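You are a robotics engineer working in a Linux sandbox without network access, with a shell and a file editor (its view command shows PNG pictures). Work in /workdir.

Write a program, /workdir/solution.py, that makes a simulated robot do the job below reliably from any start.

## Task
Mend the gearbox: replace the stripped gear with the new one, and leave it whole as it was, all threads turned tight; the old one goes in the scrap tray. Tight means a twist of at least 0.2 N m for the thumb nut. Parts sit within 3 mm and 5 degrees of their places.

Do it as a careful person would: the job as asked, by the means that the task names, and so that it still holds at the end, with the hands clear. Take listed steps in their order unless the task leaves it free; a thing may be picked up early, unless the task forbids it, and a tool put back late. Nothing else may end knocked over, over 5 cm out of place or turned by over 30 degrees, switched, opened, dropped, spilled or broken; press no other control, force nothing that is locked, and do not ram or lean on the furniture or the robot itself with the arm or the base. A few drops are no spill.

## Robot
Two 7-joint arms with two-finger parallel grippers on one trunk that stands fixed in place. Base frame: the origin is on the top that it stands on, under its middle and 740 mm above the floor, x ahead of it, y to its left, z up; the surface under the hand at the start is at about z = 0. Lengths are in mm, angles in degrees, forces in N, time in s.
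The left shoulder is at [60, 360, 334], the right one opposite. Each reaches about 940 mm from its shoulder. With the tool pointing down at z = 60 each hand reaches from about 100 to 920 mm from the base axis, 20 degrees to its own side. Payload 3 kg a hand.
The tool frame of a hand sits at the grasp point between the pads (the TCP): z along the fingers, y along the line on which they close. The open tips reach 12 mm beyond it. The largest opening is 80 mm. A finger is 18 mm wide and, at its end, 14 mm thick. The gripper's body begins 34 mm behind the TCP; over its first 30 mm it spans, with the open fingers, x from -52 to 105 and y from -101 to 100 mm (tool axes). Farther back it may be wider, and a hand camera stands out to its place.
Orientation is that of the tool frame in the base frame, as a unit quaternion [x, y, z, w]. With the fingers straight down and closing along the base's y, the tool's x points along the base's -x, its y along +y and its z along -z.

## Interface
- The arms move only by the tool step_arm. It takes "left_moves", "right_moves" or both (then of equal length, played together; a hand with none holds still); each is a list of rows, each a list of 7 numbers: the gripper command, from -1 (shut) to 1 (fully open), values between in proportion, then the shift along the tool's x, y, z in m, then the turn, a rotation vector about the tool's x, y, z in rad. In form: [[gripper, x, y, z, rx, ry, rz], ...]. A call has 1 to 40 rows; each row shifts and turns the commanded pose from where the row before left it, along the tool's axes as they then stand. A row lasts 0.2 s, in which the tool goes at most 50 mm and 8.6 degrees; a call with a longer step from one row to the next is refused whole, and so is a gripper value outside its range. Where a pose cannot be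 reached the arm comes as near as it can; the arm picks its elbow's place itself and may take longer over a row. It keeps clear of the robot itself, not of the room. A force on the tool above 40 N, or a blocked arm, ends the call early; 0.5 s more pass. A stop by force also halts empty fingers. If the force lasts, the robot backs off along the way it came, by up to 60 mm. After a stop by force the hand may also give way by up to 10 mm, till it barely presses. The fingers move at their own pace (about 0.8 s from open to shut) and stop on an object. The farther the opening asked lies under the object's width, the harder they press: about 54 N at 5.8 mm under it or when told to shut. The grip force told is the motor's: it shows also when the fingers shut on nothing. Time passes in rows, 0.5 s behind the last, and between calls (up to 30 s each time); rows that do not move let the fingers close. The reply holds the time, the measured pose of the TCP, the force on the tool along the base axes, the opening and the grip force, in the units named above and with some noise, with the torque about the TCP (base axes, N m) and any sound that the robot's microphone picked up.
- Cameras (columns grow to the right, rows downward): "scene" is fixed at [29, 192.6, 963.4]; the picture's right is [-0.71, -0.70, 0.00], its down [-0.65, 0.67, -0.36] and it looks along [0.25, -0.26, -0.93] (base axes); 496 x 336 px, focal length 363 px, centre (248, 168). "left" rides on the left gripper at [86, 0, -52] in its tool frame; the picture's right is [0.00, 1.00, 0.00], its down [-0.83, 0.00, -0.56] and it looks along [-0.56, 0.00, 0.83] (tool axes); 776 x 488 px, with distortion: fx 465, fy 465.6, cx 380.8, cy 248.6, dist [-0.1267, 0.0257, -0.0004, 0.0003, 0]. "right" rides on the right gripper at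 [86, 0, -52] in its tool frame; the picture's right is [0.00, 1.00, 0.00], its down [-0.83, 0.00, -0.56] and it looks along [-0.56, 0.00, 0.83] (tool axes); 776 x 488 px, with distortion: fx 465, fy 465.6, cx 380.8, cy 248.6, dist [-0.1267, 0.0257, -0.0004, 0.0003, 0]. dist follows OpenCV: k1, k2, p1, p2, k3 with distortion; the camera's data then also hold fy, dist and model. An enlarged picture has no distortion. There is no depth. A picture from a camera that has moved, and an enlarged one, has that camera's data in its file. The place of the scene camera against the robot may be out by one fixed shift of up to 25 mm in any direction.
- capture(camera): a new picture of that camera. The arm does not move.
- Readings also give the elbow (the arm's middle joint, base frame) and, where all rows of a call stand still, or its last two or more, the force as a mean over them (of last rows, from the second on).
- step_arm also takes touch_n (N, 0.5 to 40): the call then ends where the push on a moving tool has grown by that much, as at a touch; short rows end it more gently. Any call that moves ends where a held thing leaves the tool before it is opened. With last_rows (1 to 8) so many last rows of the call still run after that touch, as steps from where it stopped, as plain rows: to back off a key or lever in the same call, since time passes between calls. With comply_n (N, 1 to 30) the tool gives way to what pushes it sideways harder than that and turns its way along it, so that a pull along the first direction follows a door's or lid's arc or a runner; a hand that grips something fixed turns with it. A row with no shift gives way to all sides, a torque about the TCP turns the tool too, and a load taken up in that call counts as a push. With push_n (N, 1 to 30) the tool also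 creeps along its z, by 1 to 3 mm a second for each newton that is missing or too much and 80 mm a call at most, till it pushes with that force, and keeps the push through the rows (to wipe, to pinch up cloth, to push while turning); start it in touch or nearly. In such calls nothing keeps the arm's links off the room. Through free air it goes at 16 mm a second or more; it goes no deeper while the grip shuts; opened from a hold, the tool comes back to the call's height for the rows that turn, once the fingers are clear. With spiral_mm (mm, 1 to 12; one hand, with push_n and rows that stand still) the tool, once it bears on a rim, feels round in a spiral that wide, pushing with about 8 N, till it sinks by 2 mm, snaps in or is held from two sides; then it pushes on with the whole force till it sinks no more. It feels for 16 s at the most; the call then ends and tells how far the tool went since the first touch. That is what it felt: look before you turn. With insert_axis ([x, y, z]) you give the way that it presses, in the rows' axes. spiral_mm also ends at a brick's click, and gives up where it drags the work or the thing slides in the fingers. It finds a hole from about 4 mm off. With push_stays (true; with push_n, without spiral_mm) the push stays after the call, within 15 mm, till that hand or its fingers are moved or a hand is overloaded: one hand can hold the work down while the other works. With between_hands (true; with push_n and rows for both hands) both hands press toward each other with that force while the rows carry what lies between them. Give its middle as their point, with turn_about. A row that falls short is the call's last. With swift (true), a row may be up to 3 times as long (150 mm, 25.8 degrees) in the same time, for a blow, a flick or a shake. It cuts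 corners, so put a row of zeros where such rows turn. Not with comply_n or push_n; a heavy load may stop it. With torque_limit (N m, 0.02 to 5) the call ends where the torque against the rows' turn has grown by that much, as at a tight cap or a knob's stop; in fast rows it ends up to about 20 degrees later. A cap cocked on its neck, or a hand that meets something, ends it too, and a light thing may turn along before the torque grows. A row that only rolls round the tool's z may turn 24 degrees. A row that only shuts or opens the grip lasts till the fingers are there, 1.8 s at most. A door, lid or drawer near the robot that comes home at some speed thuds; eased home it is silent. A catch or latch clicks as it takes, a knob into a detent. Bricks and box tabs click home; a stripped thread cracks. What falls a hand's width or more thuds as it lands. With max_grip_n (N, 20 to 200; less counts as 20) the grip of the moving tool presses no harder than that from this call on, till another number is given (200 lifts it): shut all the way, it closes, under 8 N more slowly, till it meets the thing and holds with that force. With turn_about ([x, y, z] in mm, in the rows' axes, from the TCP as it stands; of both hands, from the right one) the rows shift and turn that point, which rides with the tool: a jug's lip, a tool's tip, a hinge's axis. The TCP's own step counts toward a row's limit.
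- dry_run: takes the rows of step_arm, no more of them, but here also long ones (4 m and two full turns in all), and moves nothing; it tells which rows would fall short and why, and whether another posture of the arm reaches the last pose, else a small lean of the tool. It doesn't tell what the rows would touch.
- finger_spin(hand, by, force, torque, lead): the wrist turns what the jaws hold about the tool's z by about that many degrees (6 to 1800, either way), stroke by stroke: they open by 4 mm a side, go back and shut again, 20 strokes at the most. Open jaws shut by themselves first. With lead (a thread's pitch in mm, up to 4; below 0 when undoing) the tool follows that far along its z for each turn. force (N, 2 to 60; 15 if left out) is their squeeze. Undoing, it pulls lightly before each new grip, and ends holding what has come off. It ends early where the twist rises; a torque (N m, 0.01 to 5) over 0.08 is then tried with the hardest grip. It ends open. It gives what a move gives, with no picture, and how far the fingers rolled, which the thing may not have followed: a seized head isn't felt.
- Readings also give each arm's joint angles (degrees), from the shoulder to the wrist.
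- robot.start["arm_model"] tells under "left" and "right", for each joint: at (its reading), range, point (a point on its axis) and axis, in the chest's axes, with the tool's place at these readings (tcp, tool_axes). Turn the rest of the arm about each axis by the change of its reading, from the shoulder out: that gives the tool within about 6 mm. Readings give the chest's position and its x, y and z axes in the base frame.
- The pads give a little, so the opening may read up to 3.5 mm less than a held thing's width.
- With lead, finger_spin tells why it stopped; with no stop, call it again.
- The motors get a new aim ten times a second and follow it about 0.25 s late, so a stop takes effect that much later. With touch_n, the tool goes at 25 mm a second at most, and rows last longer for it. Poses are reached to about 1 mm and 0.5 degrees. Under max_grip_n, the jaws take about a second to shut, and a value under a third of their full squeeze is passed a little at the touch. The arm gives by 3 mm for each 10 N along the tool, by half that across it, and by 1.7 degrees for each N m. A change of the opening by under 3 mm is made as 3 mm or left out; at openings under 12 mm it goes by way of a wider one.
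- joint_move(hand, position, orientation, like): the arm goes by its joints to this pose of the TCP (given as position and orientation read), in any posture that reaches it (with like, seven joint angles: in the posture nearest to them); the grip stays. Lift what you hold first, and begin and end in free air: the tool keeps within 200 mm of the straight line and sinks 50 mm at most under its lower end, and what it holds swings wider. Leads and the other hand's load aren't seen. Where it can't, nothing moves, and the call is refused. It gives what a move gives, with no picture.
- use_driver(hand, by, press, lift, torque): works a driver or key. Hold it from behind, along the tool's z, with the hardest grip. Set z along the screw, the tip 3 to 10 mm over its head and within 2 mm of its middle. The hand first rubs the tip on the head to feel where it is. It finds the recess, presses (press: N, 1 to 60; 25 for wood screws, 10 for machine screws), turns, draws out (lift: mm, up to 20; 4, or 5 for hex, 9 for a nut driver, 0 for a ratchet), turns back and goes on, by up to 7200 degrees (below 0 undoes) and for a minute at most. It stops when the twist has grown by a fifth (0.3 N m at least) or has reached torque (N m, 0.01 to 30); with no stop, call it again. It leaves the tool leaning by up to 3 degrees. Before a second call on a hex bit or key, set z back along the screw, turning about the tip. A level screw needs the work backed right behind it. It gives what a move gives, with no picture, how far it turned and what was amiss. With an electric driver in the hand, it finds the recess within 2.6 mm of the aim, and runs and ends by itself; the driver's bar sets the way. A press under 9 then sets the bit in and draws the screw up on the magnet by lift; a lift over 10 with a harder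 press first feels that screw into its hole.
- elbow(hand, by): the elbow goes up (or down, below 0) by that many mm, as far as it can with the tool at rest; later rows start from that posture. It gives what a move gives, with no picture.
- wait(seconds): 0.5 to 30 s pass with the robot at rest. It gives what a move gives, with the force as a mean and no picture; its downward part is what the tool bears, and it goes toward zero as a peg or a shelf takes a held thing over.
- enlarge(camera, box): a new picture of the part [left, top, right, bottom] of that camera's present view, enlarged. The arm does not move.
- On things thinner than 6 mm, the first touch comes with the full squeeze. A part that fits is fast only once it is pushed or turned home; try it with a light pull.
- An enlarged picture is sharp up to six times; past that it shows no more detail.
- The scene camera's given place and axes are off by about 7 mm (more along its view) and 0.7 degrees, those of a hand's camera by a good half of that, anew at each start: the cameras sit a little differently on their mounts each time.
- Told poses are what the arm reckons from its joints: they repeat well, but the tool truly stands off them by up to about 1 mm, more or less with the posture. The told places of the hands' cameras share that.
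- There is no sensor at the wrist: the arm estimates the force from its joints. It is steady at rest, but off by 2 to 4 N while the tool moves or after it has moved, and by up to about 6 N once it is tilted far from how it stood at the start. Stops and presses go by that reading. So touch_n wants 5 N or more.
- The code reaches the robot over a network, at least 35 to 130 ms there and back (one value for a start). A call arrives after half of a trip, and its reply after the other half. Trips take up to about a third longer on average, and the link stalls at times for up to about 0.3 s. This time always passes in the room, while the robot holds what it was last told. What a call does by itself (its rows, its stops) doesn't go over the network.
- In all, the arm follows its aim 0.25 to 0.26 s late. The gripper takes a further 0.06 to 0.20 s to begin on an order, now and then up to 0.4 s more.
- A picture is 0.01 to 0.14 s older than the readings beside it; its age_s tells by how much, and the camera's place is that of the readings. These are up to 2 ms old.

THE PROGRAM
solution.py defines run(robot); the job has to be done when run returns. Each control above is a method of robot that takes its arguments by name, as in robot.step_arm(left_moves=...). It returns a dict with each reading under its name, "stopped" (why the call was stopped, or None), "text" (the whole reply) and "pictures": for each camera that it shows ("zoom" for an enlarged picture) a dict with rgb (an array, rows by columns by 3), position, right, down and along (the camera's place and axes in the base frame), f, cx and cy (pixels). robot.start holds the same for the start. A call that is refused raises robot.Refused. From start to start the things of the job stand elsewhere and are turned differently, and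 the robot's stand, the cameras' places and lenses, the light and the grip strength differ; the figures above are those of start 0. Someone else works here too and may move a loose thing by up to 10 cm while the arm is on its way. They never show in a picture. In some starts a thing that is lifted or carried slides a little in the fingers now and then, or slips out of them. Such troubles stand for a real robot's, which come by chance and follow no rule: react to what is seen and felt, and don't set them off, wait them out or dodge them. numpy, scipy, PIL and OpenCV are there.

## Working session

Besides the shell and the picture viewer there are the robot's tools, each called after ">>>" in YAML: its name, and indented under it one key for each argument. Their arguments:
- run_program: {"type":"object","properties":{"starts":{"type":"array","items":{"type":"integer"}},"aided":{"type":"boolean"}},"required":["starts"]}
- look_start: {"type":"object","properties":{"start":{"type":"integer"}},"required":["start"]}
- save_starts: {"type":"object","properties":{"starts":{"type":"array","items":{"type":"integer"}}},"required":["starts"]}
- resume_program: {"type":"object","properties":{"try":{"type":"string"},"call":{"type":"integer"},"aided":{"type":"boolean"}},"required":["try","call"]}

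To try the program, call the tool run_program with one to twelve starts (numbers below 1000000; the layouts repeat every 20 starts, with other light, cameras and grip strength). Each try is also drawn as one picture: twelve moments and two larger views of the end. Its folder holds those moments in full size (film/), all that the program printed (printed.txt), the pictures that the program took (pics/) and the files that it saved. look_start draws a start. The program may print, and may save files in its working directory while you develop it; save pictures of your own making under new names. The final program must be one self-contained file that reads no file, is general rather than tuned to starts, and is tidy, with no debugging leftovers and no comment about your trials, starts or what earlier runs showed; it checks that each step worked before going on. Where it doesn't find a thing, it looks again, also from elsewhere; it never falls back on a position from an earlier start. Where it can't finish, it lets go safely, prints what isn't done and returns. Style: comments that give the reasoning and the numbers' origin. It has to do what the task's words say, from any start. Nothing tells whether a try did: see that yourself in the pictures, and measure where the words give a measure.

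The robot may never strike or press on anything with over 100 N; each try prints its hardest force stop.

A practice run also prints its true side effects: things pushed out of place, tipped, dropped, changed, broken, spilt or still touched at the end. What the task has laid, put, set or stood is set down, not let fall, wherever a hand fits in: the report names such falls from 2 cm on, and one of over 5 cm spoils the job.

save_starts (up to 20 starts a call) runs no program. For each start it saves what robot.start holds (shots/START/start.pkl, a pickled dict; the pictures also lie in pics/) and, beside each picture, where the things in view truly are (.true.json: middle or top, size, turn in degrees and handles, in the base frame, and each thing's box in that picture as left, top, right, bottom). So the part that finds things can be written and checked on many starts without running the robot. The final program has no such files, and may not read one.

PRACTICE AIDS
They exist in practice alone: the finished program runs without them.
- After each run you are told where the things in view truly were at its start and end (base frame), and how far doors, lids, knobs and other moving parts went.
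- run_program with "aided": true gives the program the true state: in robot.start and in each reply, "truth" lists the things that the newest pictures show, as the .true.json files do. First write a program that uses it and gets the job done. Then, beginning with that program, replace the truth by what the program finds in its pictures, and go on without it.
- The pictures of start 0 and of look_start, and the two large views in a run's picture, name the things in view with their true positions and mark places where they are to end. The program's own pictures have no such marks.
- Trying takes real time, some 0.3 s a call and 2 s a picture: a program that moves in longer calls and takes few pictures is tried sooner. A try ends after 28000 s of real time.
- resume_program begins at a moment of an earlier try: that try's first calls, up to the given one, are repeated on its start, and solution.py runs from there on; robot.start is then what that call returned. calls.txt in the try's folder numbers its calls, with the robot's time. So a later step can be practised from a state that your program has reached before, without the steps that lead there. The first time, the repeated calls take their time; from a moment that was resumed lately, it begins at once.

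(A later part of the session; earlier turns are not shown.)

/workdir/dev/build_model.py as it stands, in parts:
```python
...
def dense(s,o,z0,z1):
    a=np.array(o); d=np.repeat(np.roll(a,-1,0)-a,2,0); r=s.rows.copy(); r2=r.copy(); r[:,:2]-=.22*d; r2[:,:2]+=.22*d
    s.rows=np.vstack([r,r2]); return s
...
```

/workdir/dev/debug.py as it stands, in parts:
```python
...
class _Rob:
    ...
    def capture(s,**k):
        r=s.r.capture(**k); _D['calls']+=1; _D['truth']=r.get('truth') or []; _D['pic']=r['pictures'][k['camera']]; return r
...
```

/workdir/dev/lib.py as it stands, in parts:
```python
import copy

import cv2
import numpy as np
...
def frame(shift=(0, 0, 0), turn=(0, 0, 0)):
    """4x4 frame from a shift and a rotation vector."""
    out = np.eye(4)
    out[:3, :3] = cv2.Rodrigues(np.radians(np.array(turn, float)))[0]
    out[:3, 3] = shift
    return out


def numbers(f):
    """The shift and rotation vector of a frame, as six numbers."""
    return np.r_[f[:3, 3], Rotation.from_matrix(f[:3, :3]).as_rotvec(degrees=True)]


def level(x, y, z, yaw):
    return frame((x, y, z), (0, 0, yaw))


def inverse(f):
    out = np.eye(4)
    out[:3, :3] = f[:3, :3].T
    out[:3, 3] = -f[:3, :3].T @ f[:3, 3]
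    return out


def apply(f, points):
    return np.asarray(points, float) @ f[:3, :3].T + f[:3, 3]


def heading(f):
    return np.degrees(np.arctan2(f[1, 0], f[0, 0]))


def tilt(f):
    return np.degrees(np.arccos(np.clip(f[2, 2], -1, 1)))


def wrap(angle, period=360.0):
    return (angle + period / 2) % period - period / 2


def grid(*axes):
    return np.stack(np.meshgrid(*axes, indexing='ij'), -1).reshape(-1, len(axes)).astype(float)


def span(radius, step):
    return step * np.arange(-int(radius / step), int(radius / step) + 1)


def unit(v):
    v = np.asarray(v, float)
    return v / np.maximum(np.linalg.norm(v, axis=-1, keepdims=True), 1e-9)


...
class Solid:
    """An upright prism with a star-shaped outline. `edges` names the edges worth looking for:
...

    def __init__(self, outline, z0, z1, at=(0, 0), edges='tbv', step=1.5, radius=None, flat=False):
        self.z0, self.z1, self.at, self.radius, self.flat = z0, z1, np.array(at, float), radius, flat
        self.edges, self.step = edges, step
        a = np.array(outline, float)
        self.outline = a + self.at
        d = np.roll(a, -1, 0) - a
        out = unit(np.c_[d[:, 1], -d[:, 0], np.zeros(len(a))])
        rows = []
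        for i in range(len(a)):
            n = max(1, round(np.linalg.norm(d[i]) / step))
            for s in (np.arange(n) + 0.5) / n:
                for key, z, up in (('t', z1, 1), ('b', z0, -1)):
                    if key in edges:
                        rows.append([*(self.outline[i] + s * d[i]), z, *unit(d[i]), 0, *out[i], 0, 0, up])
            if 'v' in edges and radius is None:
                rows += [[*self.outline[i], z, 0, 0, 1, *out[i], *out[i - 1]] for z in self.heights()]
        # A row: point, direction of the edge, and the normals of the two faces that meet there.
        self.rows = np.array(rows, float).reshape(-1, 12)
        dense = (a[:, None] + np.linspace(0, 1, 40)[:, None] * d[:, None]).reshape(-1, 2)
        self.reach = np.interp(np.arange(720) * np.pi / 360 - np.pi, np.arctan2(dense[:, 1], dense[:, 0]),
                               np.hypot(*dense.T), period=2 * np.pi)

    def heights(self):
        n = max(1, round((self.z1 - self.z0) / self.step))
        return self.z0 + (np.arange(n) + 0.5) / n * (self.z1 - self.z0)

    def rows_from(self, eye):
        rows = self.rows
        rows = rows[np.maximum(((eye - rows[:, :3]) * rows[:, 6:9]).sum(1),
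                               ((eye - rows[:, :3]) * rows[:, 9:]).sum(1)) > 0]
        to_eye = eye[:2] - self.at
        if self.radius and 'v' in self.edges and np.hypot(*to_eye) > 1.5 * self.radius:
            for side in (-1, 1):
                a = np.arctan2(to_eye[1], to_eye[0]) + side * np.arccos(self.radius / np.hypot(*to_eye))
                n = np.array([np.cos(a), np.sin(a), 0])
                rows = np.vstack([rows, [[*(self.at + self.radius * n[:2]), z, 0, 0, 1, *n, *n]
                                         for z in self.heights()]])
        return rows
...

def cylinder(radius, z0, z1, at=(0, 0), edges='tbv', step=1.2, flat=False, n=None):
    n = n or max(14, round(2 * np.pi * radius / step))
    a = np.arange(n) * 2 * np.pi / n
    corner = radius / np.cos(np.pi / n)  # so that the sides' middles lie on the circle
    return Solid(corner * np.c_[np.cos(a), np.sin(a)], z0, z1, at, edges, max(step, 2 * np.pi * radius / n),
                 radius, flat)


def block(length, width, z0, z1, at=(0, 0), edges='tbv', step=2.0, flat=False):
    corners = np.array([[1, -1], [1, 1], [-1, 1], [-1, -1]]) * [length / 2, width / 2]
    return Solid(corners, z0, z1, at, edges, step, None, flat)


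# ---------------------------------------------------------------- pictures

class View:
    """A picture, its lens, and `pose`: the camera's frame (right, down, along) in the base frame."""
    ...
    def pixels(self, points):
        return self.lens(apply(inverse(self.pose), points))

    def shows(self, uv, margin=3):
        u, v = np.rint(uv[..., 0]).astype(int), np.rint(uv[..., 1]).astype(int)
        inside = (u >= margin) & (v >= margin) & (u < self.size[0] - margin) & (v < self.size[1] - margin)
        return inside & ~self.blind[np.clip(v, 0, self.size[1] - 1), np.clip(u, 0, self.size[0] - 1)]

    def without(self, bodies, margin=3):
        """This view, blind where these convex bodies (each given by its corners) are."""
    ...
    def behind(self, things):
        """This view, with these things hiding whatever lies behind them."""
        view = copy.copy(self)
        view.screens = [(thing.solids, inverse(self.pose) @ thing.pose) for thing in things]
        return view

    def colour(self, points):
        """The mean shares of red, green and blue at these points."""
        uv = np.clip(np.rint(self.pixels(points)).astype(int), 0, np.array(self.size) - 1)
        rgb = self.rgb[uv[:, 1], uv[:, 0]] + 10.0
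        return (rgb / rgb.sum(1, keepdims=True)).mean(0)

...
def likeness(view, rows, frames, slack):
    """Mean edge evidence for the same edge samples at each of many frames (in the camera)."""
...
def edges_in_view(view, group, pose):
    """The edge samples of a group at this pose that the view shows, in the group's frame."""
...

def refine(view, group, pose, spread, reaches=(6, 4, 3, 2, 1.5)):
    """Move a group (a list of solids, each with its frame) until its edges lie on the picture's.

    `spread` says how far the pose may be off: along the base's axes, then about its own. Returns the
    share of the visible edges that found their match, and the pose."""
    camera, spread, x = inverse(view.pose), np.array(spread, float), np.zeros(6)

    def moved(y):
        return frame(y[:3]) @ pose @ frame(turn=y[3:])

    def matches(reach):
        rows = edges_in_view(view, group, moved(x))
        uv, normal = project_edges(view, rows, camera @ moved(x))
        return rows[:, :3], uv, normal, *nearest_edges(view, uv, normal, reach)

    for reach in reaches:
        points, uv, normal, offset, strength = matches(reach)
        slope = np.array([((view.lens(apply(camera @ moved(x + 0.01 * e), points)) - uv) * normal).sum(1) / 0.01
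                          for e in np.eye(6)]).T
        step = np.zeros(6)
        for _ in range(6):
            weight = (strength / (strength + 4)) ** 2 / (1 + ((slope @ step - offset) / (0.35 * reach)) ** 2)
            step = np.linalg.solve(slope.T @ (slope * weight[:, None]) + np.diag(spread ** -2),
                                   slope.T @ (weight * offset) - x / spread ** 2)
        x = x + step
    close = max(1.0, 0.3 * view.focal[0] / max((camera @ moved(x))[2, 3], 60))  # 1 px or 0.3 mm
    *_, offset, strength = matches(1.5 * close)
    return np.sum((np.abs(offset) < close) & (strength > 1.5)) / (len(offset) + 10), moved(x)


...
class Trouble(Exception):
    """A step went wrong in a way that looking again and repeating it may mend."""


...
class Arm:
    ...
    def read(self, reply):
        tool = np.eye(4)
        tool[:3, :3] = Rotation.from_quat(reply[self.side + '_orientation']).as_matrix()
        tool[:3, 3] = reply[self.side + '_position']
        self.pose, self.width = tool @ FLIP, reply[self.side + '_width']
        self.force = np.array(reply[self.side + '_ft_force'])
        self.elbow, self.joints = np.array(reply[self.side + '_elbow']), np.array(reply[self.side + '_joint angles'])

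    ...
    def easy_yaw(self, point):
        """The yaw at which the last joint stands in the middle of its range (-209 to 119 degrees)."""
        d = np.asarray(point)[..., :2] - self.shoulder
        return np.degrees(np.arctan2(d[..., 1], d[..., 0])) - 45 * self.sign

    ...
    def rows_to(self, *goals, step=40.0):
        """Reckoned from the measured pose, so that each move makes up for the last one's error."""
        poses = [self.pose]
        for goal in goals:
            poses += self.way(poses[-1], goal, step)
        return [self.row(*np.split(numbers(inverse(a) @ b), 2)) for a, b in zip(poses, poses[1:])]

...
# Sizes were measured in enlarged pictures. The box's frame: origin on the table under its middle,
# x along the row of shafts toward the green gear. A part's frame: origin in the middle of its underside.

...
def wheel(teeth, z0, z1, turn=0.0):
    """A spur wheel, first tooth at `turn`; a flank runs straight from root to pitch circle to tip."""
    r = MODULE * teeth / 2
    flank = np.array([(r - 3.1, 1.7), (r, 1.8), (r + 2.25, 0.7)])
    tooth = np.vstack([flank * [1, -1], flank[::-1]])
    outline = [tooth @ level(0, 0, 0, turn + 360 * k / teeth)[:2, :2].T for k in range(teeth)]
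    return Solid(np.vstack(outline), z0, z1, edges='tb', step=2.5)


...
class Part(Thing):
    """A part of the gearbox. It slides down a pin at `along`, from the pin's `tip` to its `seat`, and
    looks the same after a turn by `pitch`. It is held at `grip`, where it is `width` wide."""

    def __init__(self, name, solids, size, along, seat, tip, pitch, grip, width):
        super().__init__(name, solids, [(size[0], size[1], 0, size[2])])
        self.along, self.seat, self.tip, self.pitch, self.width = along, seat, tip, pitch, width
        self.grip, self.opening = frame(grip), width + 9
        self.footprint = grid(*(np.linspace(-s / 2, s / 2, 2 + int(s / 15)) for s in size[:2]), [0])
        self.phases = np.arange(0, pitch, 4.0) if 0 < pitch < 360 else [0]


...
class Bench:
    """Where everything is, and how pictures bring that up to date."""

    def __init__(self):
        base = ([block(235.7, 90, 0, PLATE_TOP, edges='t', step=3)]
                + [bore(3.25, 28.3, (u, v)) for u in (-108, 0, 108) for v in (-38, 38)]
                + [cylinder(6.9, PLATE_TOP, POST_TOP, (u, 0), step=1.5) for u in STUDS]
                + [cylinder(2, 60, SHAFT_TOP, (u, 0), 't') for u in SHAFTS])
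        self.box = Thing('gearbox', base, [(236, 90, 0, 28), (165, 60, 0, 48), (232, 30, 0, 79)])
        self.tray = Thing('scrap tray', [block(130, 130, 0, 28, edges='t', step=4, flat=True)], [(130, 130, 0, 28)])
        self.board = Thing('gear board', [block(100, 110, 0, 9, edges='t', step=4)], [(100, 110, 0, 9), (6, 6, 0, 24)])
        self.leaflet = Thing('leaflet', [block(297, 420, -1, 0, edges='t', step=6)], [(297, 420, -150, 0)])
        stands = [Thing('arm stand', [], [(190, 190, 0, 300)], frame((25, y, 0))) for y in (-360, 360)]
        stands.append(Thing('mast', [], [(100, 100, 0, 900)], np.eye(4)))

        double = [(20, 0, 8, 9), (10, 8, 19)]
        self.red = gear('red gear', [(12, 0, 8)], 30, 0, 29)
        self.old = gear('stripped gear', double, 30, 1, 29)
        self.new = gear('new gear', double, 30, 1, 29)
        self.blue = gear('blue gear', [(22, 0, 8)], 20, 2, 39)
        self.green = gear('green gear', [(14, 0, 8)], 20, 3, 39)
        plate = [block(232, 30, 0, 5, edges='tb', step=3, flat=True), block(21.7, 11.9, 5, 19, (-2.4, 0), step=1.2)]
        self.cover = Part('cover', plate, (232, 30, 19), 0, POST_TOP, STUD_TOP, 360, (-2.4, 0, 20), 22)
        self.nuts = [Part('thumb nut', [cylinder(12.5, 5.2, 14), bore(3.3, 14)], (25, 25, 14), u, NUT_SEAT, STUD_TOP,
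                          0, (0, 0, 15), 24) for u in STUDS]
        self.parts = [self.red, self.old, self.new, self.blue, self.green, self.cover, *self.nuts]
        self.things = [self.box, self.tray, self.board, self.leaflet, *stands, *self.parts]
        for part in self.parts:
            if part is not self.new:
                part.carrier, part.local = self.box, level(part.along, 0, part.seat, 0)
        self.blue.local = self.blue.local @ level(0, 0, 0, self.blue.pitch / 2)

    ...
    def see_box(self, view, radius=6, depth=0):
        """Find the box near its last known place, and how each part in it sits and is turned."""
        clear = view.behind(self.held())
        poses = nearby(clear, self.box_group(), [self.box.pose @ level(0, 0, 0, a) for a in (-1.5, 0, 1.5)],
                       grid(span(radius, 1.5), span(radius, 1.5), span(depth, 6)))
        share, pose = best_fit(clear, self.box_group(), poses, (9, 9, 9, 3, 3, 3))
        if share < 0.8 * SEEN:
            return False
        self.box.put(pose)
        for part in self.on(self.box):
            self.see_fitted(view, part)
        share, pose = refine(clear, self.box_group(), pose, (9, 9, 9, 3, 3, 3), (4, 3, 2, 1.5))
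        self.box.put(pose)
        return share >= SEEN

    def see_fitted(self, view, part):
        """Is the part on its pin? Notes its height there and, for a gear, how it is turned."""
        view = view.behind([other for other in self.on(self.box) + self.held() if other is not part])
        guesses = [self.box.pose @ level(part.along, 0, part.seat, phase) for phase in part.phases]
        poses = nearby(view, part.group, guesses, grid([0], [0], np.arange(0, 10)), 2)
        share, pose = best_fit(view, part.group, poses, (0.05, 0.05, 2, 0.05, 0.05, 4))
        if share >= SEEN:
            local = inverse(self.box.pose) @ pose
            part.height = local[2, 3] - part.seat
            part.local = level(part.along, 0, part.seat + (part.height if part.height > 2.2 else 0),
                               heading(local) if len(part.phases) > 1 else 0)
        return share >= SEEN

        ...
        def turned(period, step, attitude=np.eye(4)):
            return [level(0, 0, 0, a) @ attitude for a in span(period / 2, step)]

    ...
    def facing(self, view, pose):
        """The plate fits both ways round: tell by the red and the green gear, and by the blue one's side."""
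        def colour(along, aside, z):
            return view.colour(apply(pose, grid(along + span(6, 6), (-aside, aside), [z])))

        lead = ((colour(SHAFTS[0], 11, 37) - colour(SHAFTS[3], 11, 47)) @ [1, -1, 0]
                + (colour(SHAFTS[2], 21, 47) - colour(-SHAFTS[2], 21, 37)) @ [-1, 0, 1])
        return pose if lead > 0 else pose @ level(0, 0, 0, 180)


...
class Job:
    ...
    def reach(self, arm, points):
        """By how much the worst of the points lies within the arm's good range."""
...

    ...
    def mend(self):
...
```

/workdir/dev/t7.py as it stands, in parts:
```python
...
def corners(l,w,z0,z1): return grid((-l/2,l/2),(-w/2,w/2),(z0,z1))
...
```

```bash
cd /workdir/dev && cp lib.py old2/lib.py && python - <<'E'
s=open('core.py').read()
def rep(a,b):
    global s
    assert s.count(a)==1,(s.count(a),a)
    s=s.replace(a,b)
rep("import copy\n","import copy\nfrom collections import namedtuple\n")
rep('''def heading(f):
    return np.degrees(np.arctan2(f[1, 0], f[0, 0]))


def tilt(f):
    return np.degrees(np.arccos(np.clip(f[2, 2], -1, 1)))
''','''def apply_each(frames, points):
    frames = np.asarray(frames)
    return points @ frames[:, :3, :3].transpose(0, 2, 1) + frames[:, None, :3, 3]


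def raised(f, by):
    return frame((0, 0, by)) @ f


def shifted(f, shifts):
    frames = np.repeat(f[None], len(shifts), 0)
    frames[:, :shifts.shape[1], 3] += shifts
    return frames


def heading(f):
    """The turn about the vertical that is left once the tilt is taken out."""
    return np.degrees(np.arctan2(f[..., 1, 0] - f[..., 0, 1], f[..., 0, 0] + f[..., 1, 1]))


def tilt(f):
    return np.degrees(np.arccos(np.clip(f[..., 2, 2], -1, 1)))


def lean(f):
    """The least turn that tips the vertical onto a frame's z."""
    return unit(np.cross([0, 0, 1], f[:3, 2])) * tilt(f)


def leaning(position, turn, yaw):
    return frame(position, turn) @ level(0, 0, 0, yaw)


def apart(f, g):
    """How much two frames differ, a degree counting as a millimetre."""
    return np.linalg.norm(numbers(inverse(f) @ g))
''')
rep('''                               np.hypot(*dense.T), period=2 * np.pi)
''','''                               np.hypot(*dense.T), period=2 * np.pi)
        # As an obstacle it is a block, or else a full disc; `corners` lie round that, 12 mm apart or less.
        self.round, self.half = len(a) > 4, np.abs(a).max(0)
        if self.round:
            turns = np.arange(16) * np.pi / 8
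            ring = self.reach.max() * np.c_[np.cos(turns), np.sin(turns)]
        else:
            ring = np.vstack([np.linspace(p, p + q, 1 + int(np.hypot(*q) / 12), False) for p, q in zip(a, d)])
        self.corners = np.array([[*p, z] for z in (z0, z1) for p in ring + self.at])

    def distance(self, points):
        """How far each point is from it; below 0 inside."""
        p = points[:, :2] - self.at
        aside = np.hypot(*p.T) - self.reach.max() if self.round else np.abs(p) - self.half
        q = np.c_[aside, np.maximum(self.z0 - points[:, 2], points[:, 2] - self.z1)]
        return np.linalg.norm(np.maximum(q, 0), axis=1) + np.minimum(q.max(1), 0)
''')
rep("flat=False, n=None):\n    n = n or max(","flat=False):\n    n = max(")
rep("view.screens = [(thing.solids,","view.screens = [(thing.bulk,")
rep('''    def colour(self, points):
        """The mean shares of red, green and blue at these points."""
''','''    def in_frame(self, f):
        """This view, with places reckoned in that frame instead of the base's."""
        view = copy.copy(self)
        view.pose = inverse(f) @ self.pose
        return view

    def scale(self, points):
        """Pixels to a millimetre at these points."""
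        return self.focal[0] / np.maximum(apply(inverse(self.pose), points)[..., 2], 60)

    def colours(self, points):
        """The shares of red, green and blue at each point."""
''')
rep("return (rgb / rgb.sum(1, keepdims=True)).mean(0)","return rgb / rgb.sum(1, keepdims=True)")
rep('''def refine(view, group''','''# `share` of the visible edge samples found their match. `weight` ranks rival fits: the matches beyond
# the two in five that a wrong fit gets by chance, so that a shape which explains more edges wins.
Fit = namedtuple('Fit', 'weight share pose')
NO_FIT = Fit(-np.inf, 0.0, None)


def best(fits):
    return max(fits, key=lambda fit: fit.weight, default=NO_FIT)


def refine(view, group''')
rep('''    `spread` says how far the pose may be off: along the base's axes, then about its own. Returns the
    share of the visible edges that found their match, and the pose."""''','''    `spread` says how far the pose may be off: along x, y and z, then about them."""''')
rep("        return frame(y[:3]) @ pose @ frame(turn=y[3:])","        return frame(pose[:3, 3] + y[:3], y[3:]) @ frame(-pose[:3, 3]) @ pose")
i=s.index("    close = max(1.0")
s=s[:i]+'''    close = max(1.0, 0.3 * view.scale(moved(x)[:3, 3]))  # 1 px or 0.3 mm
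    *_, offset, strength = matches(1.5 * close)
    matched, count = np.sum((np.abs(offset) < close) & (strength > 1.5)), len(offset) + 10
    return Fit(matched - 0.4 * count, matched / count, moved(x))


def best_fit(view, group, poses, spread):
    return best(refine(view, group, pose, spread) for pose in poses)


def thinned(rows, count):
    return rows[np.linspace(0, len(rows) - 1, min(count, len(rows))).astype(int)]


def sweep(view, outline, attitudes, places, step, count):
    """The likeliest few poses of an outline among all these attitudes and places (a `step` apart)."""
    places = places[view.shows(view.pixels(places))]
    if not len(places):
        return []
    camera, rows = inverse(view.pose), thinned(outline.rows, 32)
    slack = int(np.clip(round(0.6 * step * np.median(view.scale(places))), 1, 6))
    scores = np.array([likeness(view, rows, camera @ shifted(attitude, places), slack) for attitude in attitudes])
    found = []
    while len(found) < count and scores.max() > 0:
        a, p = np.unravel_index(scores.argmax(), scores.shape)
        found.append(frame(places[p]) @ attitudes[a])
        scores[:, np.linalg.norm(places - places[p], axis=1) < 20] = 0
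    return found


def nearby(view, group, guesses, shifts, count=1):
    """The likeliest few of the guesses, each at the best of the shifts."""
    camera, found = inverse(view.pose), []
    slack = int(np.clip(round(1.1 * view.scale(guesses[0][:3, 3])), 1, 4))  # 1.1 mm
    for guess in guesses:
        rows = edges_in_view(view, group, guess)
        if len(rows) >= 20:
            poses = shifted(guess, shifts)
            scores = likeness(view, thinned(rows, 160), camera @ poses, slack)
            found.append((scores.max(), poses[scores.argmax()]))
    return [pose for _, pose in sorted(found, key=lambda f: -f[0])[:count]]
'''
open('core.py','w').write(s)
E
cat > arm.py <<'E'


# ---------------------------------------------------------------- the arms

class Trouble(Exception):
    """A step went wrong in a way that looking again and repeating it may mend."""


FLIP = np.diag([-1.0, 1, -1, 1])  # a hand's pose here is its tool frame with z up: level when pointing down
# Points on the gripper's body, from its given spans: a rail along y, the camera's bracket toward -x, the wrist.
BODY = np.vstack([grid(span(52, 13), span(101, 12.6), [34]), grid((-105, -88, -70), span(45, 15), [34]),
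                  grid((-52, 52), span(101, 50), (70, 110)), grid([-110], span(45, 45), (70, 110)),
                  grid((-55, 55), (-55, 55), (170, 230))])


def finger(opening, sign):
    """Points on one finger, in the hand's frame: it grows thicker away from its tip."""
    return np.array([(x, sign * (opening / 2 + share * thick), z) for x in (-9.5, 0, 9.5) for share in (0, 0.5, 1)
                     for thick, z in ((14.5, -12), (17, 0), (20, 13), (31, 24), (42, 34))])


def fingers(opening):
    return np.vstack([finger(opening, -1), finger(opening, 1)])


class Arm:
    def __init__(self, robot, side):
        self.robot, self.side = robot, side
        self.sign = 1 if side == 'left' else -1
        self.shoulder = np.array([60.0, 360.0 * self.sign])
        self.read(robot.start)
        self.opening = self.width  # what the rows ask of the fingers
        self.mount = inverse(self.pose) @ View(robot.start['pictures'][side]).told
        self.calibrated = False
        # It waits high over its own side, where the other arm passes beneath. Going up straight ahead of
        # the shoulder, from the gate, keeps the elbow off the side wall and the wrist short of the shelf.
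        self.gate, self.perch = level(370, 345 * self.sign, 370, 0), level(300, 345 * self.sign, 620, 0)

    def read(self, reply):
        tool = np.eye(4)
        tool[:3, :3] = Rotation.from_quat(reply[self.side + '_orientation']).as_matrix()
        tool[:3, 3] = reply[self.side + '_position']
        self.pose, self.width = tool @ FLIP, reply[self.side + '_width']
        self.joints = reply[self.side + '_joint angles']

    def order(self, control, **arguments):
        """Call one of the robot's moves; returns why it was stopped, or None."""
        try:
            reply = control(**arguments)
        except self.robot.Refused as refusal:
            raise Trouble(f'a move was refused: {refusal}') from refusal
        self.read(reply)
        return reply['stopped']

    def distance(self, point):
        return np.linalg.norm(np.asarray(point)[..., :2] - self.shoulder, axis=-1)

    def bearing(self, point):
        d = np.asarray(point)[..., :2] - self.shoulder
        return np.degrees(np.arctan2(d[..., 1], d[..., 0]))

    def easy_yaw(self, point):
        """The yaw at which the last joint stands in the middle of its range (-209 to 119 degrees)."""
        return self.bearing(point) - 45 * self.sign

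    def row(self, shift=(0, 0, 0), turn=(0, 0, 0)):
        flip = np.diag(FLIP)[:3]
        return [min(self.opening / 40 - 1, 1.0), *(flip * shift / 1000).tolist(), *np.radians(flip * turn).tolist()]

    def play(self, rows, **options):
        for first in range(0, len(rows), 40):
            stop = self.order(self.robot.step_arm, **{self.side + '_moves': rows[first:first + 40]}, **options)
            if stop:
                return stop
        return None

    def way(self, start, goal, step):
        """Poses along a straight line, bent out where it would pass too near the shoulder. A big turn
        takes the way round that keeps the last joint off its stops."""
        ends = []
        for pose in (start, goal):
            near = self.easy_yaw(pose[:3, 3])
            if ends and abs(wrap(heading(goal) - heading(start))) < 30:
                near = ends[0][6]
            ends.append(np.r_[pose[:3, 3], lean(pose), near + wrap(heading(pose) - near)])
        nearest = min(self.distance(ends[0]), self.distance(ends[1]), 360)
        ways = ends[0] + np.linspace(0, 1, 200)[:, None] * (ends[1] - ends[0])
        outward = unit(ways[:, :2] - self.shoulder)
        ways[:, :2] = self.shoulder + outward * np.maximum(self.distance(ways), nearest)[:, None]
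        d = np.diff(ways, axis=0)
        turn = np.hypot(np.linalg.norm(d[:, 3:6], axis=1), d[:, 6]) / 7.5  # a row turns by 8.6 degrees at most
        cost = np.r_[0, np.cumsum(np.maximum(np.linalg.norm(d[:, :3], axis=1) / step, turn) + 1e-6)]
        shares = np.linspace(0, cost[-1], 2 + int(cost[-1]))[1:]
        return [leaning(w[:3], w[3:6], w[6]) for w in np.array([np.interp(shares, cost, c) for c in ways.T]).T]

    def rows_to(self, *goals, step=40.0):
        """Reckoned from the measured pose, so that each move makes up for the last one's error."""
        poses = [self.pose]
        for goal in goals:
            poses += self.way(poses[-1], goal, step)
        return [self.row(*np.split(numbers(inverse(a) @ b), 2)) for a, b in zip(poses, poses[1:])]

    def rows_rolling(self, angle, step, rise=0.0):
        count = int(abs(angle) / step) + 1
        return [self.row((0, 0, rise / count), (0, 0, angle / count))] * count

    def move(self, *goals, step=40.0, **options):
        return self.play(self.rows_to(*goals, step=step), **options)

    def grip(self, opening, **options):
        self.opening = opening
        return self.play([self.row()], **options)

    def swing(self, pose):
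        """Go by the joints into the plainest posture for a pose: elbow up, upper arm not twisted. The
        angles are those of the arm's model, for a hand that points down or across at the other one."""
        if tilt(pose) < 45:
            bearing = self.bearing(pose[:3, 3])
            like = [-self.sign * bearing, -20, 0, 145, 0, 60, self.sign * wrap(heading(pose) - bearing)]
        else:
            like = [10, 0, 10, 160, 110, 82, self.sign * heading(pose) - 72]
        return self.order(self.robot.joint_move, hand=self.side, position=pose[:3, 3].tolist(),
                          orientation=Rotation.from_matrix((pose @ FLIP)[:3, :3]).as_quat().tolist(),
                          like=[float(angle) for angle in like])

    def look(self):
        """A picture, blind where the fingers are; widely so while the camera's place is in doubt."""
        view = View(self.robot.capture(camera=self.side)['pictures'][self.side])
        view.hand, view.pose = self.pose, self.pose @ self.mount
        return view.without([apply(self.pose, finger(self.width, s)) for s in (-1, 1)], 3 if self.calibrated else 40)
E
cat > see.py <<'E'


# ---------------------------------------------------------------- the things of the job
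# Sizes were measured in enlarged pictures. The box's frame: origin on the table under its middle,
# x along the row of shafts toward the green gear. A part's frame: origin in the middle of its underside.

MODULE = 2.5
PLATE_TOP, POST_TOP, SHAFT_TOP, STUD_TOP = 27.6, 60.0, 64.0, 77.0
NUT_SEAT, NUT_LOOSE = 65.0, 71.0  # the thread rises 1 mm a turn; a free nut rests on its start
TRAY_FLOOR = 4.0
STUDS = (-102.0, 102.0)
SHAFTS = (-62.5, -22.5, 17.5, 62.5)
SEEN = 0.5  # share of its edges that a thing must show; a wrong match shows about a third
# Ranges of a colour's red share less its blue share: brass and the stripped gear's brown are warm.
WARM, PALE, BLUE, ANY = (0.155, 1), (-0.06, 0.155), (-1, -0.02), (-1, 1)


def wheel(teeth, z0, z1, turn=0.0):
    """A spur wheel, first tooth at `turn`; a flank runs straight from root to pitch circle to tip."""
    r = MODULE * teeth / 2
    flank = np.array([(r - 3.1, 1.7), (r, 1.8), (r + 2.25, 0.7)])
    tooth = np.vstack([flank * [1, -1], flank[::-1]])
    outline = [tooth @ level(0, 0, 0, turn + 360 * k / teeth)[:2, :2].T for k in range(teeth)]
    return Solid(np.vstack(outline), z0, z1, edges='tb', step=2.5)


def ring(radius, z, at=(0, 0), edges='t'):
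    """The rim of a hole or of a screw's head, in a face that looks up ('t') or down ('b')."""
    return cylinder(radius, z - 0.05, z + 0.05, at, edges, flat=True)


class Thing:
    """`solids` is what a camera sees of it, its main outline first; `bulk` is the room that it takes up.
    `local` is its frame on its carrier (the box, a hand or none), and None while its place is unknown."""

    def __init__(self, name, solids, bulk=None, local=None):
        self.name, self.solids, self.group = name, solids, [(solids, np.eye(4))]
        self.bulk = bulk or [solid for solid in solids if solid.z1 - solid.z0 > 1]
        self.corners = np.vstack([solid.corners for solid in self.bulk])
        self.low, self.high = self.corners.min(0), self.corners.max(0)
        self.middle = (self.low + self.high) / 2
        self.carrier, self.local = None, local

    @property
    def pose(self):
        if self.carrier is None:
            return self.local
        return None if self.carrier.pose is None else self.carrier.pose @ self.local

    @property
    def place(self):
        return apply(self.pose, self.middle)

    def put(self, pose, carrier=None):
        self.carrier, self.local = carrier, pose if carrier is None else inverse(carrier.pose) @ pose

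    def bodies(self):
        return [apply(self.pose, solid.corners) for solid in self.bulk]

    def distance(self, points):
        """How far the nearest of the points (last axis but one) is from it, up to 40 mm; below 0 inside."""
        local = apply(inverse(self.pose), points)
        near = ((local > self.low - 40) & (local < self.high + 40)).all(-1)
        gaps = np.full(near.shape, 40.0)
        gaps[near] = np.min([gaps[near]] + [solid.distance(local[near]) for solid in self.bulk], axis=0)
        return gaps.min(-1)


# Ways to take one feature of a part: frames of the hand on the part, the width between the pads, and
# by how many mm the fingers are held back from their full depth.
Grips = namedtuple('Grips', 'frames width short')


def grips(centre, width, depth, pitches, yaws=range(0, 360, 10)):
    """The hand may pitch about the line on which the pads close; the TCP stays `depth` short of the centre."""
    return [Grips(np.array([level(*centre, yaw) @ frame(turn=(0, pitch, 0)) @ frame((0, 0, depth + short))
                            for yaw in yaws for pitch in pitches]), width, short) for short in (0, 3)]


FROM_ABOVE, FROM_BELOW = span(18, 6), 180 + span(30, 6)


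class Part(Thing):
    """A part of the gearbox. It slides down a pin at `along`, from the pin's `tip` to its `seat`, and
    looks the same after a turn by `pitch`. Loose, it may come to rest at any of the `tilts`."""

    def __init__(self, name, solids, tint, along, seat, tip, pitch, ways, tilts):
        super().__init__(name, solids)
        self.tint, self.along, self.seat, self.tip, self.pitch, self.ways = tint, along, seat, tip, pitch, ways
        self.grip = frame(min(ways[0].frames, key=tilt)[:3, 3])  # where the TCP is, straight from above
        self.width = ways[0].width
        self.opening = self.width + 9
        self.footprint = grid(*(np.linspace(-h, h, 2 + int(h / 7.5)) for h in self.high[:2]), [5])
        self.phases = np.arange(0, pitch, 4.0) if 0 < pitch < 360 else [0]
        self.rests = [[self.resting(level(0, 0, 0, yaw) @ frame(turn=(0, angle, 0)))
                       for yaw in range(0, 360, 2 if pitch == 360 else 36 if angle % 180 else 360)] for angle in tilts]

    def resting(self, attitude):
        """Turned so, its pose with its middle over the origin and its lowest point at z = 0."""
        return frame((*-apply(attitude, self.middle)[:2], -apply(attitude, self.corners)[:, 2].min())) @ attitude

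    def has_tint(self, colours):
        return (self.tint[0] < colours @ [1, 0, -1]) & (colours @ [1, 0, -1] < self.tint[1])


def gear(name, tint, wheels, height, shaft, seat):
    """Held by its hub, the fingertips end 9 mm under the hub's top, clear of the teeth; overturned, it is
    held by its big wheel. It may lie with one side on the board (16 degrees) or the box (32), on its
    hub's end, or on the hub's edge and its teeth."""
    solids = [wheel(*w) for w in wheels] + [cylinder(9, wheels[-1][2], height)]
    radius = solids[0].reach.max()
    ways = grips((0, 0, height - 4.5), 18, 7.5, FROM_ABOVE) + grips((0, 0, 4), 2 * radius, 5, FROM_BELOW)
    tilts = (0, 16, 32, 180 - np.degrees(np.arctan2(height - 8, radius - 9)), 180)
    return Part(name, solids, tint, SHAFTS[shaft], seat, SHAFT_TOP, 360 / wheels[-1][0], ways, tilts)


def thumb_nut(stud):
    """A knurled disc on a neck. It may also rest on the edges of both (42 degrees), on its rim or its top."""
    solids = [cylinder(12.5, 5.5, 14, edges='t'), cylinder(12.8, 5.2, 13.5, edges='bv', flat=True),
              cylinder(7, 0, 5.2), ring(3.3, 14), ring(3.3, 0, edges='b')]
    ways = grips((0, 0, 9.5), 24, 5.5, np.r_[span(72, 6), FROM_BELOW])
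    return Part('thumb nut', solids, WARM, stud, NUT_SEAT, STUD_TOP, 0, ways, (0, 42, 90, 180))


def clear_cover():
    """Its handle stands a little off the middle. Held by the handle's ends, the pads square it up."""
    solids = [block(232, 30, 0, 5, edges='tb', step=3, flat=True), block(21.7, 11.9, 5, 19, (-2.4, 0), step=1.2)]
    ways = grips((-2.4, 0, 13), 22, 7, FROM_ABOVE, (-90, 90))
    return Part('cover', solids, ANY, 0, POST_TOP, STUD_TOP, 360, ways, [0])


class Bench:
    """Where everything is, and how pictures bring that up to date."""

    def __init__(self):
        self.box = Thing('gearbox', [block(235.7, 90, 0, PLATE_TOP, edges='t', step=3)]
                         + [ring(3.25, 28.3, (u, v)) for u in (-108, 0, 108) for v in (-38, 38)]
                         + [cylinder(6.9, PLATE_TOP, POST_TOP, (u, 0), step=1.5) for u in STUDS]
                         + [cylinder(3, NUT_SEAT, STUD_TOP - 1, (u, 0), 'v') for u in STUDS]
                         + [cylinder(2, PLATE_TOP, SHAFT_TOP, (u, 0), 't') for u in SHAFTS])
        walls = [block(130, 4, 0, 28, (0, v)) for v in (-63, 63)] + [block(4, 130, 0, 28, (u, 0)) for u in (-63, 63)]
        self.tray = Thing('scrap tray', [block(130, 130, 0, 28, edges='tb', step=4, flat=True)],
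                          [block(130, 130, 0, TRAY_FLOOR), *walls])
        self.board = Thing('gear board', [block(100, 110, 0, 9, edges='t', step=4), cylinder(3, 9, 24, edges='')])
        self.leaflet = Thing('leaflet', [block(297, 420, -1, 0, edges='t', step=6)], [block(297, 420, -150, 0)])
        self.table = Thing('table', [], [block(1600, 1600, -50, 0, edges='')], np.eye(4))
        stands = [block(190, 190, 0, 300, (25, y), '') for y in (-360, 360)] + [block(100, 100, 0, 900, edges='')]

        double = [(20, 0, 8, 9), (10, 8, 19)]
        self.red = gear('red gear', WARM, [(12, 0, 8)], 30, 0, 29)
        self.old = gear('stripped gear', WARM, double, 30, 1, 29)
        self.new = gear('new gear', PALE, double, 30, 1, 29)
        self.blue = gear('blue gear', BLUE, [(22, 0, 8)], 20, 2, 39)
        self.green = gear('green gear', ANY, [(14, 0, 8)], 20, 3, 39)
        self.cover, self.nuts = clear_cover(), [thumb_nut(stud) for stud in STUDS]
        self.parts = [self.red, self.old, self.new, self.blue, self.green, self.cover, *self.nuts]
        self.things = [self.box, self.tray, self.board, self.leaflet, self.table,
                       Thing("robot's stands", [], stands, np.eye(4)), *self.parts]
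        for part in self.parts:
            if part is not self.new:
                self.pin(part, part.seat, 0)
        self.pin(self.blue, self.blue.seat, self.blue.pitch / 2)

    def pin(self, part, z, turn):
        part.carrier, part.local = self.box, level(part.along, 0, z, turn)

    def on(self, carrier):
        return [part for part in self.parts if part.carrier is carrier]

    def held(self):
        return [part for part in self.parts if part.carrier not in (None, self.box)]

    def at_rest(self):
        return [thing for thing in self.things if thing.pose is not None and thing not in self.held()]

    def clearance(self, points, ignore=()):
        return np.min([thing.distance(points) for thing in self.at_rest() if thing not in ignore], axis=0)

    def box_group(self):
        return self.box.group + [(part.solids, part.local) for part in self.on(self.box)]

    def in_tray(self, part):
        return (part.carrier is None and part.pose is not None
                and np.abs(apply(inverse(self.tray.pose), part.place)[:2]).max() < 40)

    # ------------------------------------------------------------ things whose place is known roughly

    def see_box(self, view, radius=6, depth=0):
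        """Find the box near its last known place, and how each part in it sits and is turned."""
        clear, spread = view.behind(self.held()), (9, 9, 9, 3, 3, 3)
        poses = nearby(clear, self.box_group(), [self.box.pose @ level(0, 0, 0, a) for a in (-1.5, 0, 1.5)],
                       grid(span(radius, 1.5), span(radius, 1.5), span(depth, 6)))
        fit, before = best_fit(clear, self.box_group(), poses, spread), self.box.pose
        if fit.share >= 0.8 * SEEN:
            self.box.put(fit.pose)
            for part in self.on(self.box):
                self.see_fitted(view, part)
            fit = refine(clear, self.box_group(), fit.pose, spread, (4, 3, 2, 1.5))
        self.box.put(fit.pose if fit.share >= SEEN else before)
        return fit.share >= SEEN

    def see_fitted(self, view, part):
        """Is the part on its pin? Notes its height there and, for a gear, how it is turned."""
        view = view.behind([other for other in self.on(self.box) + self.held() if other is not part])
        guesses = [self.box.pose @ level(part.along, 0, part.seat, phase) for phase in part.phases]
        poses = nearby(view, part.group, guesses, grid([0], [0], np.arange(0, 10)), 2)
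        fit = best_fit(view, part.group, poses, (0.05, 0.05, 2, 0.05, 0.05, 4))
        if fit.share >= SEEN:
            local = inverse(self.box.pose) @ fit.pose
            self.pin(part, local[2, 3] if local[2, 3] > part.seat + 2.2 else part.seat,  # a fit errs by up to 1.5 mm
                     heading(local) if len(part.phases) > 1 else 0)
        return fit.share >= SEEN

    def see_held(self, view, part):
        """Find how the part sits in the hand. It can have slid along the pads and tipped between them;
        a round one may also be turned. That it has slid far needs clearly better evidence."""
        view = view.in_frame(view.hand)
        spread = (0.4, 0.05, 2, 0.05, 2, 0.05) if part is self.cover else (2, 0.5, 2, 0.5, 3, 4)
        pivot = frame(apply(part.local, part.grip[:3, 3]))
        guesses = [pivot @ frame(turn=(0, tip, 0)) @ inverse(pivot) @ part.local @ level(0, 0, 0, phase)
                   for tip in (0, -8, 8) for phase in part.phases]
        slid = best_fit(view, part.group, nearby(view, part.group, guesses, grid(span(7, 1), [0], span(7, 1)), 3), spread)
        fit = refine(view, part.group, part.local, spread)
        if slid.share > fit.share + 0.06:
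            fit = slid
        if fit.share >= SEEN:
            part.local = self.best_half(view, part, fit, spread).pose
        return fit.share >= SEEN

    def best_half(self, view, part, fit, spread):
        """A double gear's big wheel also fits when the pinion is half a tooth off, so try both."""
        if part in (self.old, self.new) or part is self.cover and part.carrier is None:  # the cover, end for end
            return best([fit, refine(view, part.group, fit.pose @ level(0, 0, 0, part.pitch / 2), spread)])
        return fit

    def see_loose(self, view, part):
        return self.match_loose(view, part, [part.pose], 12) or self.find(view, part)

    def match_loose(self, view, part, poses, radius):
        """Look for a part within a radius of each pose, in all the ways in which it can lie."""
        shifts, spread, fits = grid(span(radius, 1.5), span(radius, 1.5)), (5, 5, 3, 8, 8, 8), []
        for pose in poses:
            middle = apply(pose, part.middle)
            clear = view.behind([thing for thing in self.at_rest()
                                 if thing.solids and thing is not part and thing.distance(middle[None]) < 40])
            ground = frame((*middle[:2], apply(pose, part.corners)[:, 2].min()))
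            for guesses in [[pose]] + [ground @ np.array(rest) for rest in part.rests]:
                guesses = [guess @ level(0, 0, 0, phase) for guess in guesses for phase in part.phases]
                fit = best_fit(clear, part.group, nearby(clear, part.group, guesses, shifts, 2), spread)
                if fit.share >= SEEN and part.has_tint(
                        np.median(view.colours(apply(fit.pose, part.bulk[0].corners * [0.6, 0.6, 1])), axis=0)):
                    fits.append(self.best_half(clear, part, fit, spread))
        if fits:
            part.put(best(fits).pose)
            local = inverse(self.box.pose) @ part.pose
            if np.hypot(local[0, 3] - part.along, local[1, 3]) < 4 and tilt(local) < 10:  # on its own pin
                self.pin(part, local[2, 3], heading(local))
        return bool(fits)

    def see_tray(self, view):
        view = view.behind(self.held())
        poses = nearby(view, self.tray.group, [self.tray.pose], grid(span(24, 1.5), span(24, 1.5)))
        fit = best_fit(view, self.tray.group, poses, (5, 5, 0.5, 0.3, 0.3, 3))
        if fit.share >= SEEN:
            self.tray.put(fit.pose)
        return fit.share >= SEEN

    # ------------------------------------------------------------ things that may be anywhere

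    def find(self, view, thing):
        """Search the whole of a view for a thing; what is known to be something else is left out."""
        if thing in self.parts:
            return self.find_part(view, thing)
        others = [other for other in self.at_rest() + self.held()
                  if other.solids and other not in (thing, self.board, self.tray, *self.on(thing))]
        view = view.without([body for other in others for body in other.bodies()])
        group, spread = thing.group, (10, 10, 2, 0.5, 0.5, 5)

        def candidates(period, step, attitude=np.eye(4)):
            attitudes = [level(0, 0, 0, a) @ attitude for a in span(period / 2, step)]
            poses = sweep(view, thing.solids[0], attitudes, self.table_places(7), 7, 4)
            return [pose for guess in poses for pose in nearby(view, group, [guess], grid(span(21, 1.5), span(21, 1.5)))]

        if thing is self.box:
            poses, group = [self.facing(view, pose) for pose in candidates(180, 4)], self.box_group()
        elif thing is self.tray:  # it is red
            poses = [pose for pose in candidates(90, 6)
                     if np.median(view.colours(apply(pose, grid(span(45, 45), span(45, 45), [0])))[:, 0]) > 0.48]
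        elif thing is self.board:
            poses = candidates(180, 8)
        else:  # the leaflet, an A3 sheet that stands on its long edge and leans back by 27 degrees
            poses, spread = candidates(60, 2, frame(turn=(0, -63, 0)) @ frame((148.5, 0, 0))), (10, 10, 2, 1, 1, 3)
        fit = best_fit(view, group, poses, spread)
        if fit.share >= SEEN:
            thing.put(fit.pose)
        return fit.share >= SEEN

    def facing(self, view, pose):
        """The plate fits both ways round: tell by the red and the green gear, and by the blue one's side."""
        def colour(along, aside, z):
            return view.colours(apply(pose, grid(along + span(6, 6), (-aside, aside), [z]))).mean(0)

        lead = ((colour(SHAFTS[0], 11, 37) - colour(SHAFTS[3], 11, 47)) @ [1, -1, 0]
                + (colour(SHAFTS[2], 21, 47) - colour(-SHAFTS[2], 21, 37)) @ [-1, 0, 1])
        return pose if lead > 0 else pose @ level(0, 0, 0, 180)

    def table_places(self, step):
        return grid(np.arange(70, 640, step), span(500, step), [0])

    def find_part(self, view, part):
        """A part may lie on the table, on any wide top that stands on it, or back on its own pin."""
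        step = 7 if part is self.cover else 3.5
        places = [self.table_places(step)]
        for thing in {self.box, self.tray, self.board, *self.on(self.box)} & set(self.at_rest()) - {part}:
            places += [apply(thing.pose, grid(*(span(h, step) for h in solid.half), [solid.z1]))
                       for solid in thing.bulk if solid.half.min() > 12]
        places = np.vstack(places)
        places = places[part.has_tint(view.colours(places + [0, 0, part.middle[2] / 2]))]
        alike = [other for other in self.at_rest() + self.held() if other is not part
                 and (other is self.leaflet or np.allclose(other.high, part.high))]  # its twin, and its pictures
        view = view.without([body for other in alike for body in other.bodies()])
        poses = sweep(view, part.solids[0], [a for rest in part.rests for a in rest], places, step, 4)
        if not any(other.along == part.along for other in self.on(self.box) if other is not part):
            poses.append(self.box.pose @ level(part.along, 0, part.seat + 3, 0))
        return self.match_loose(view, part, poses, 9)
E
```

```text
(no output)
```

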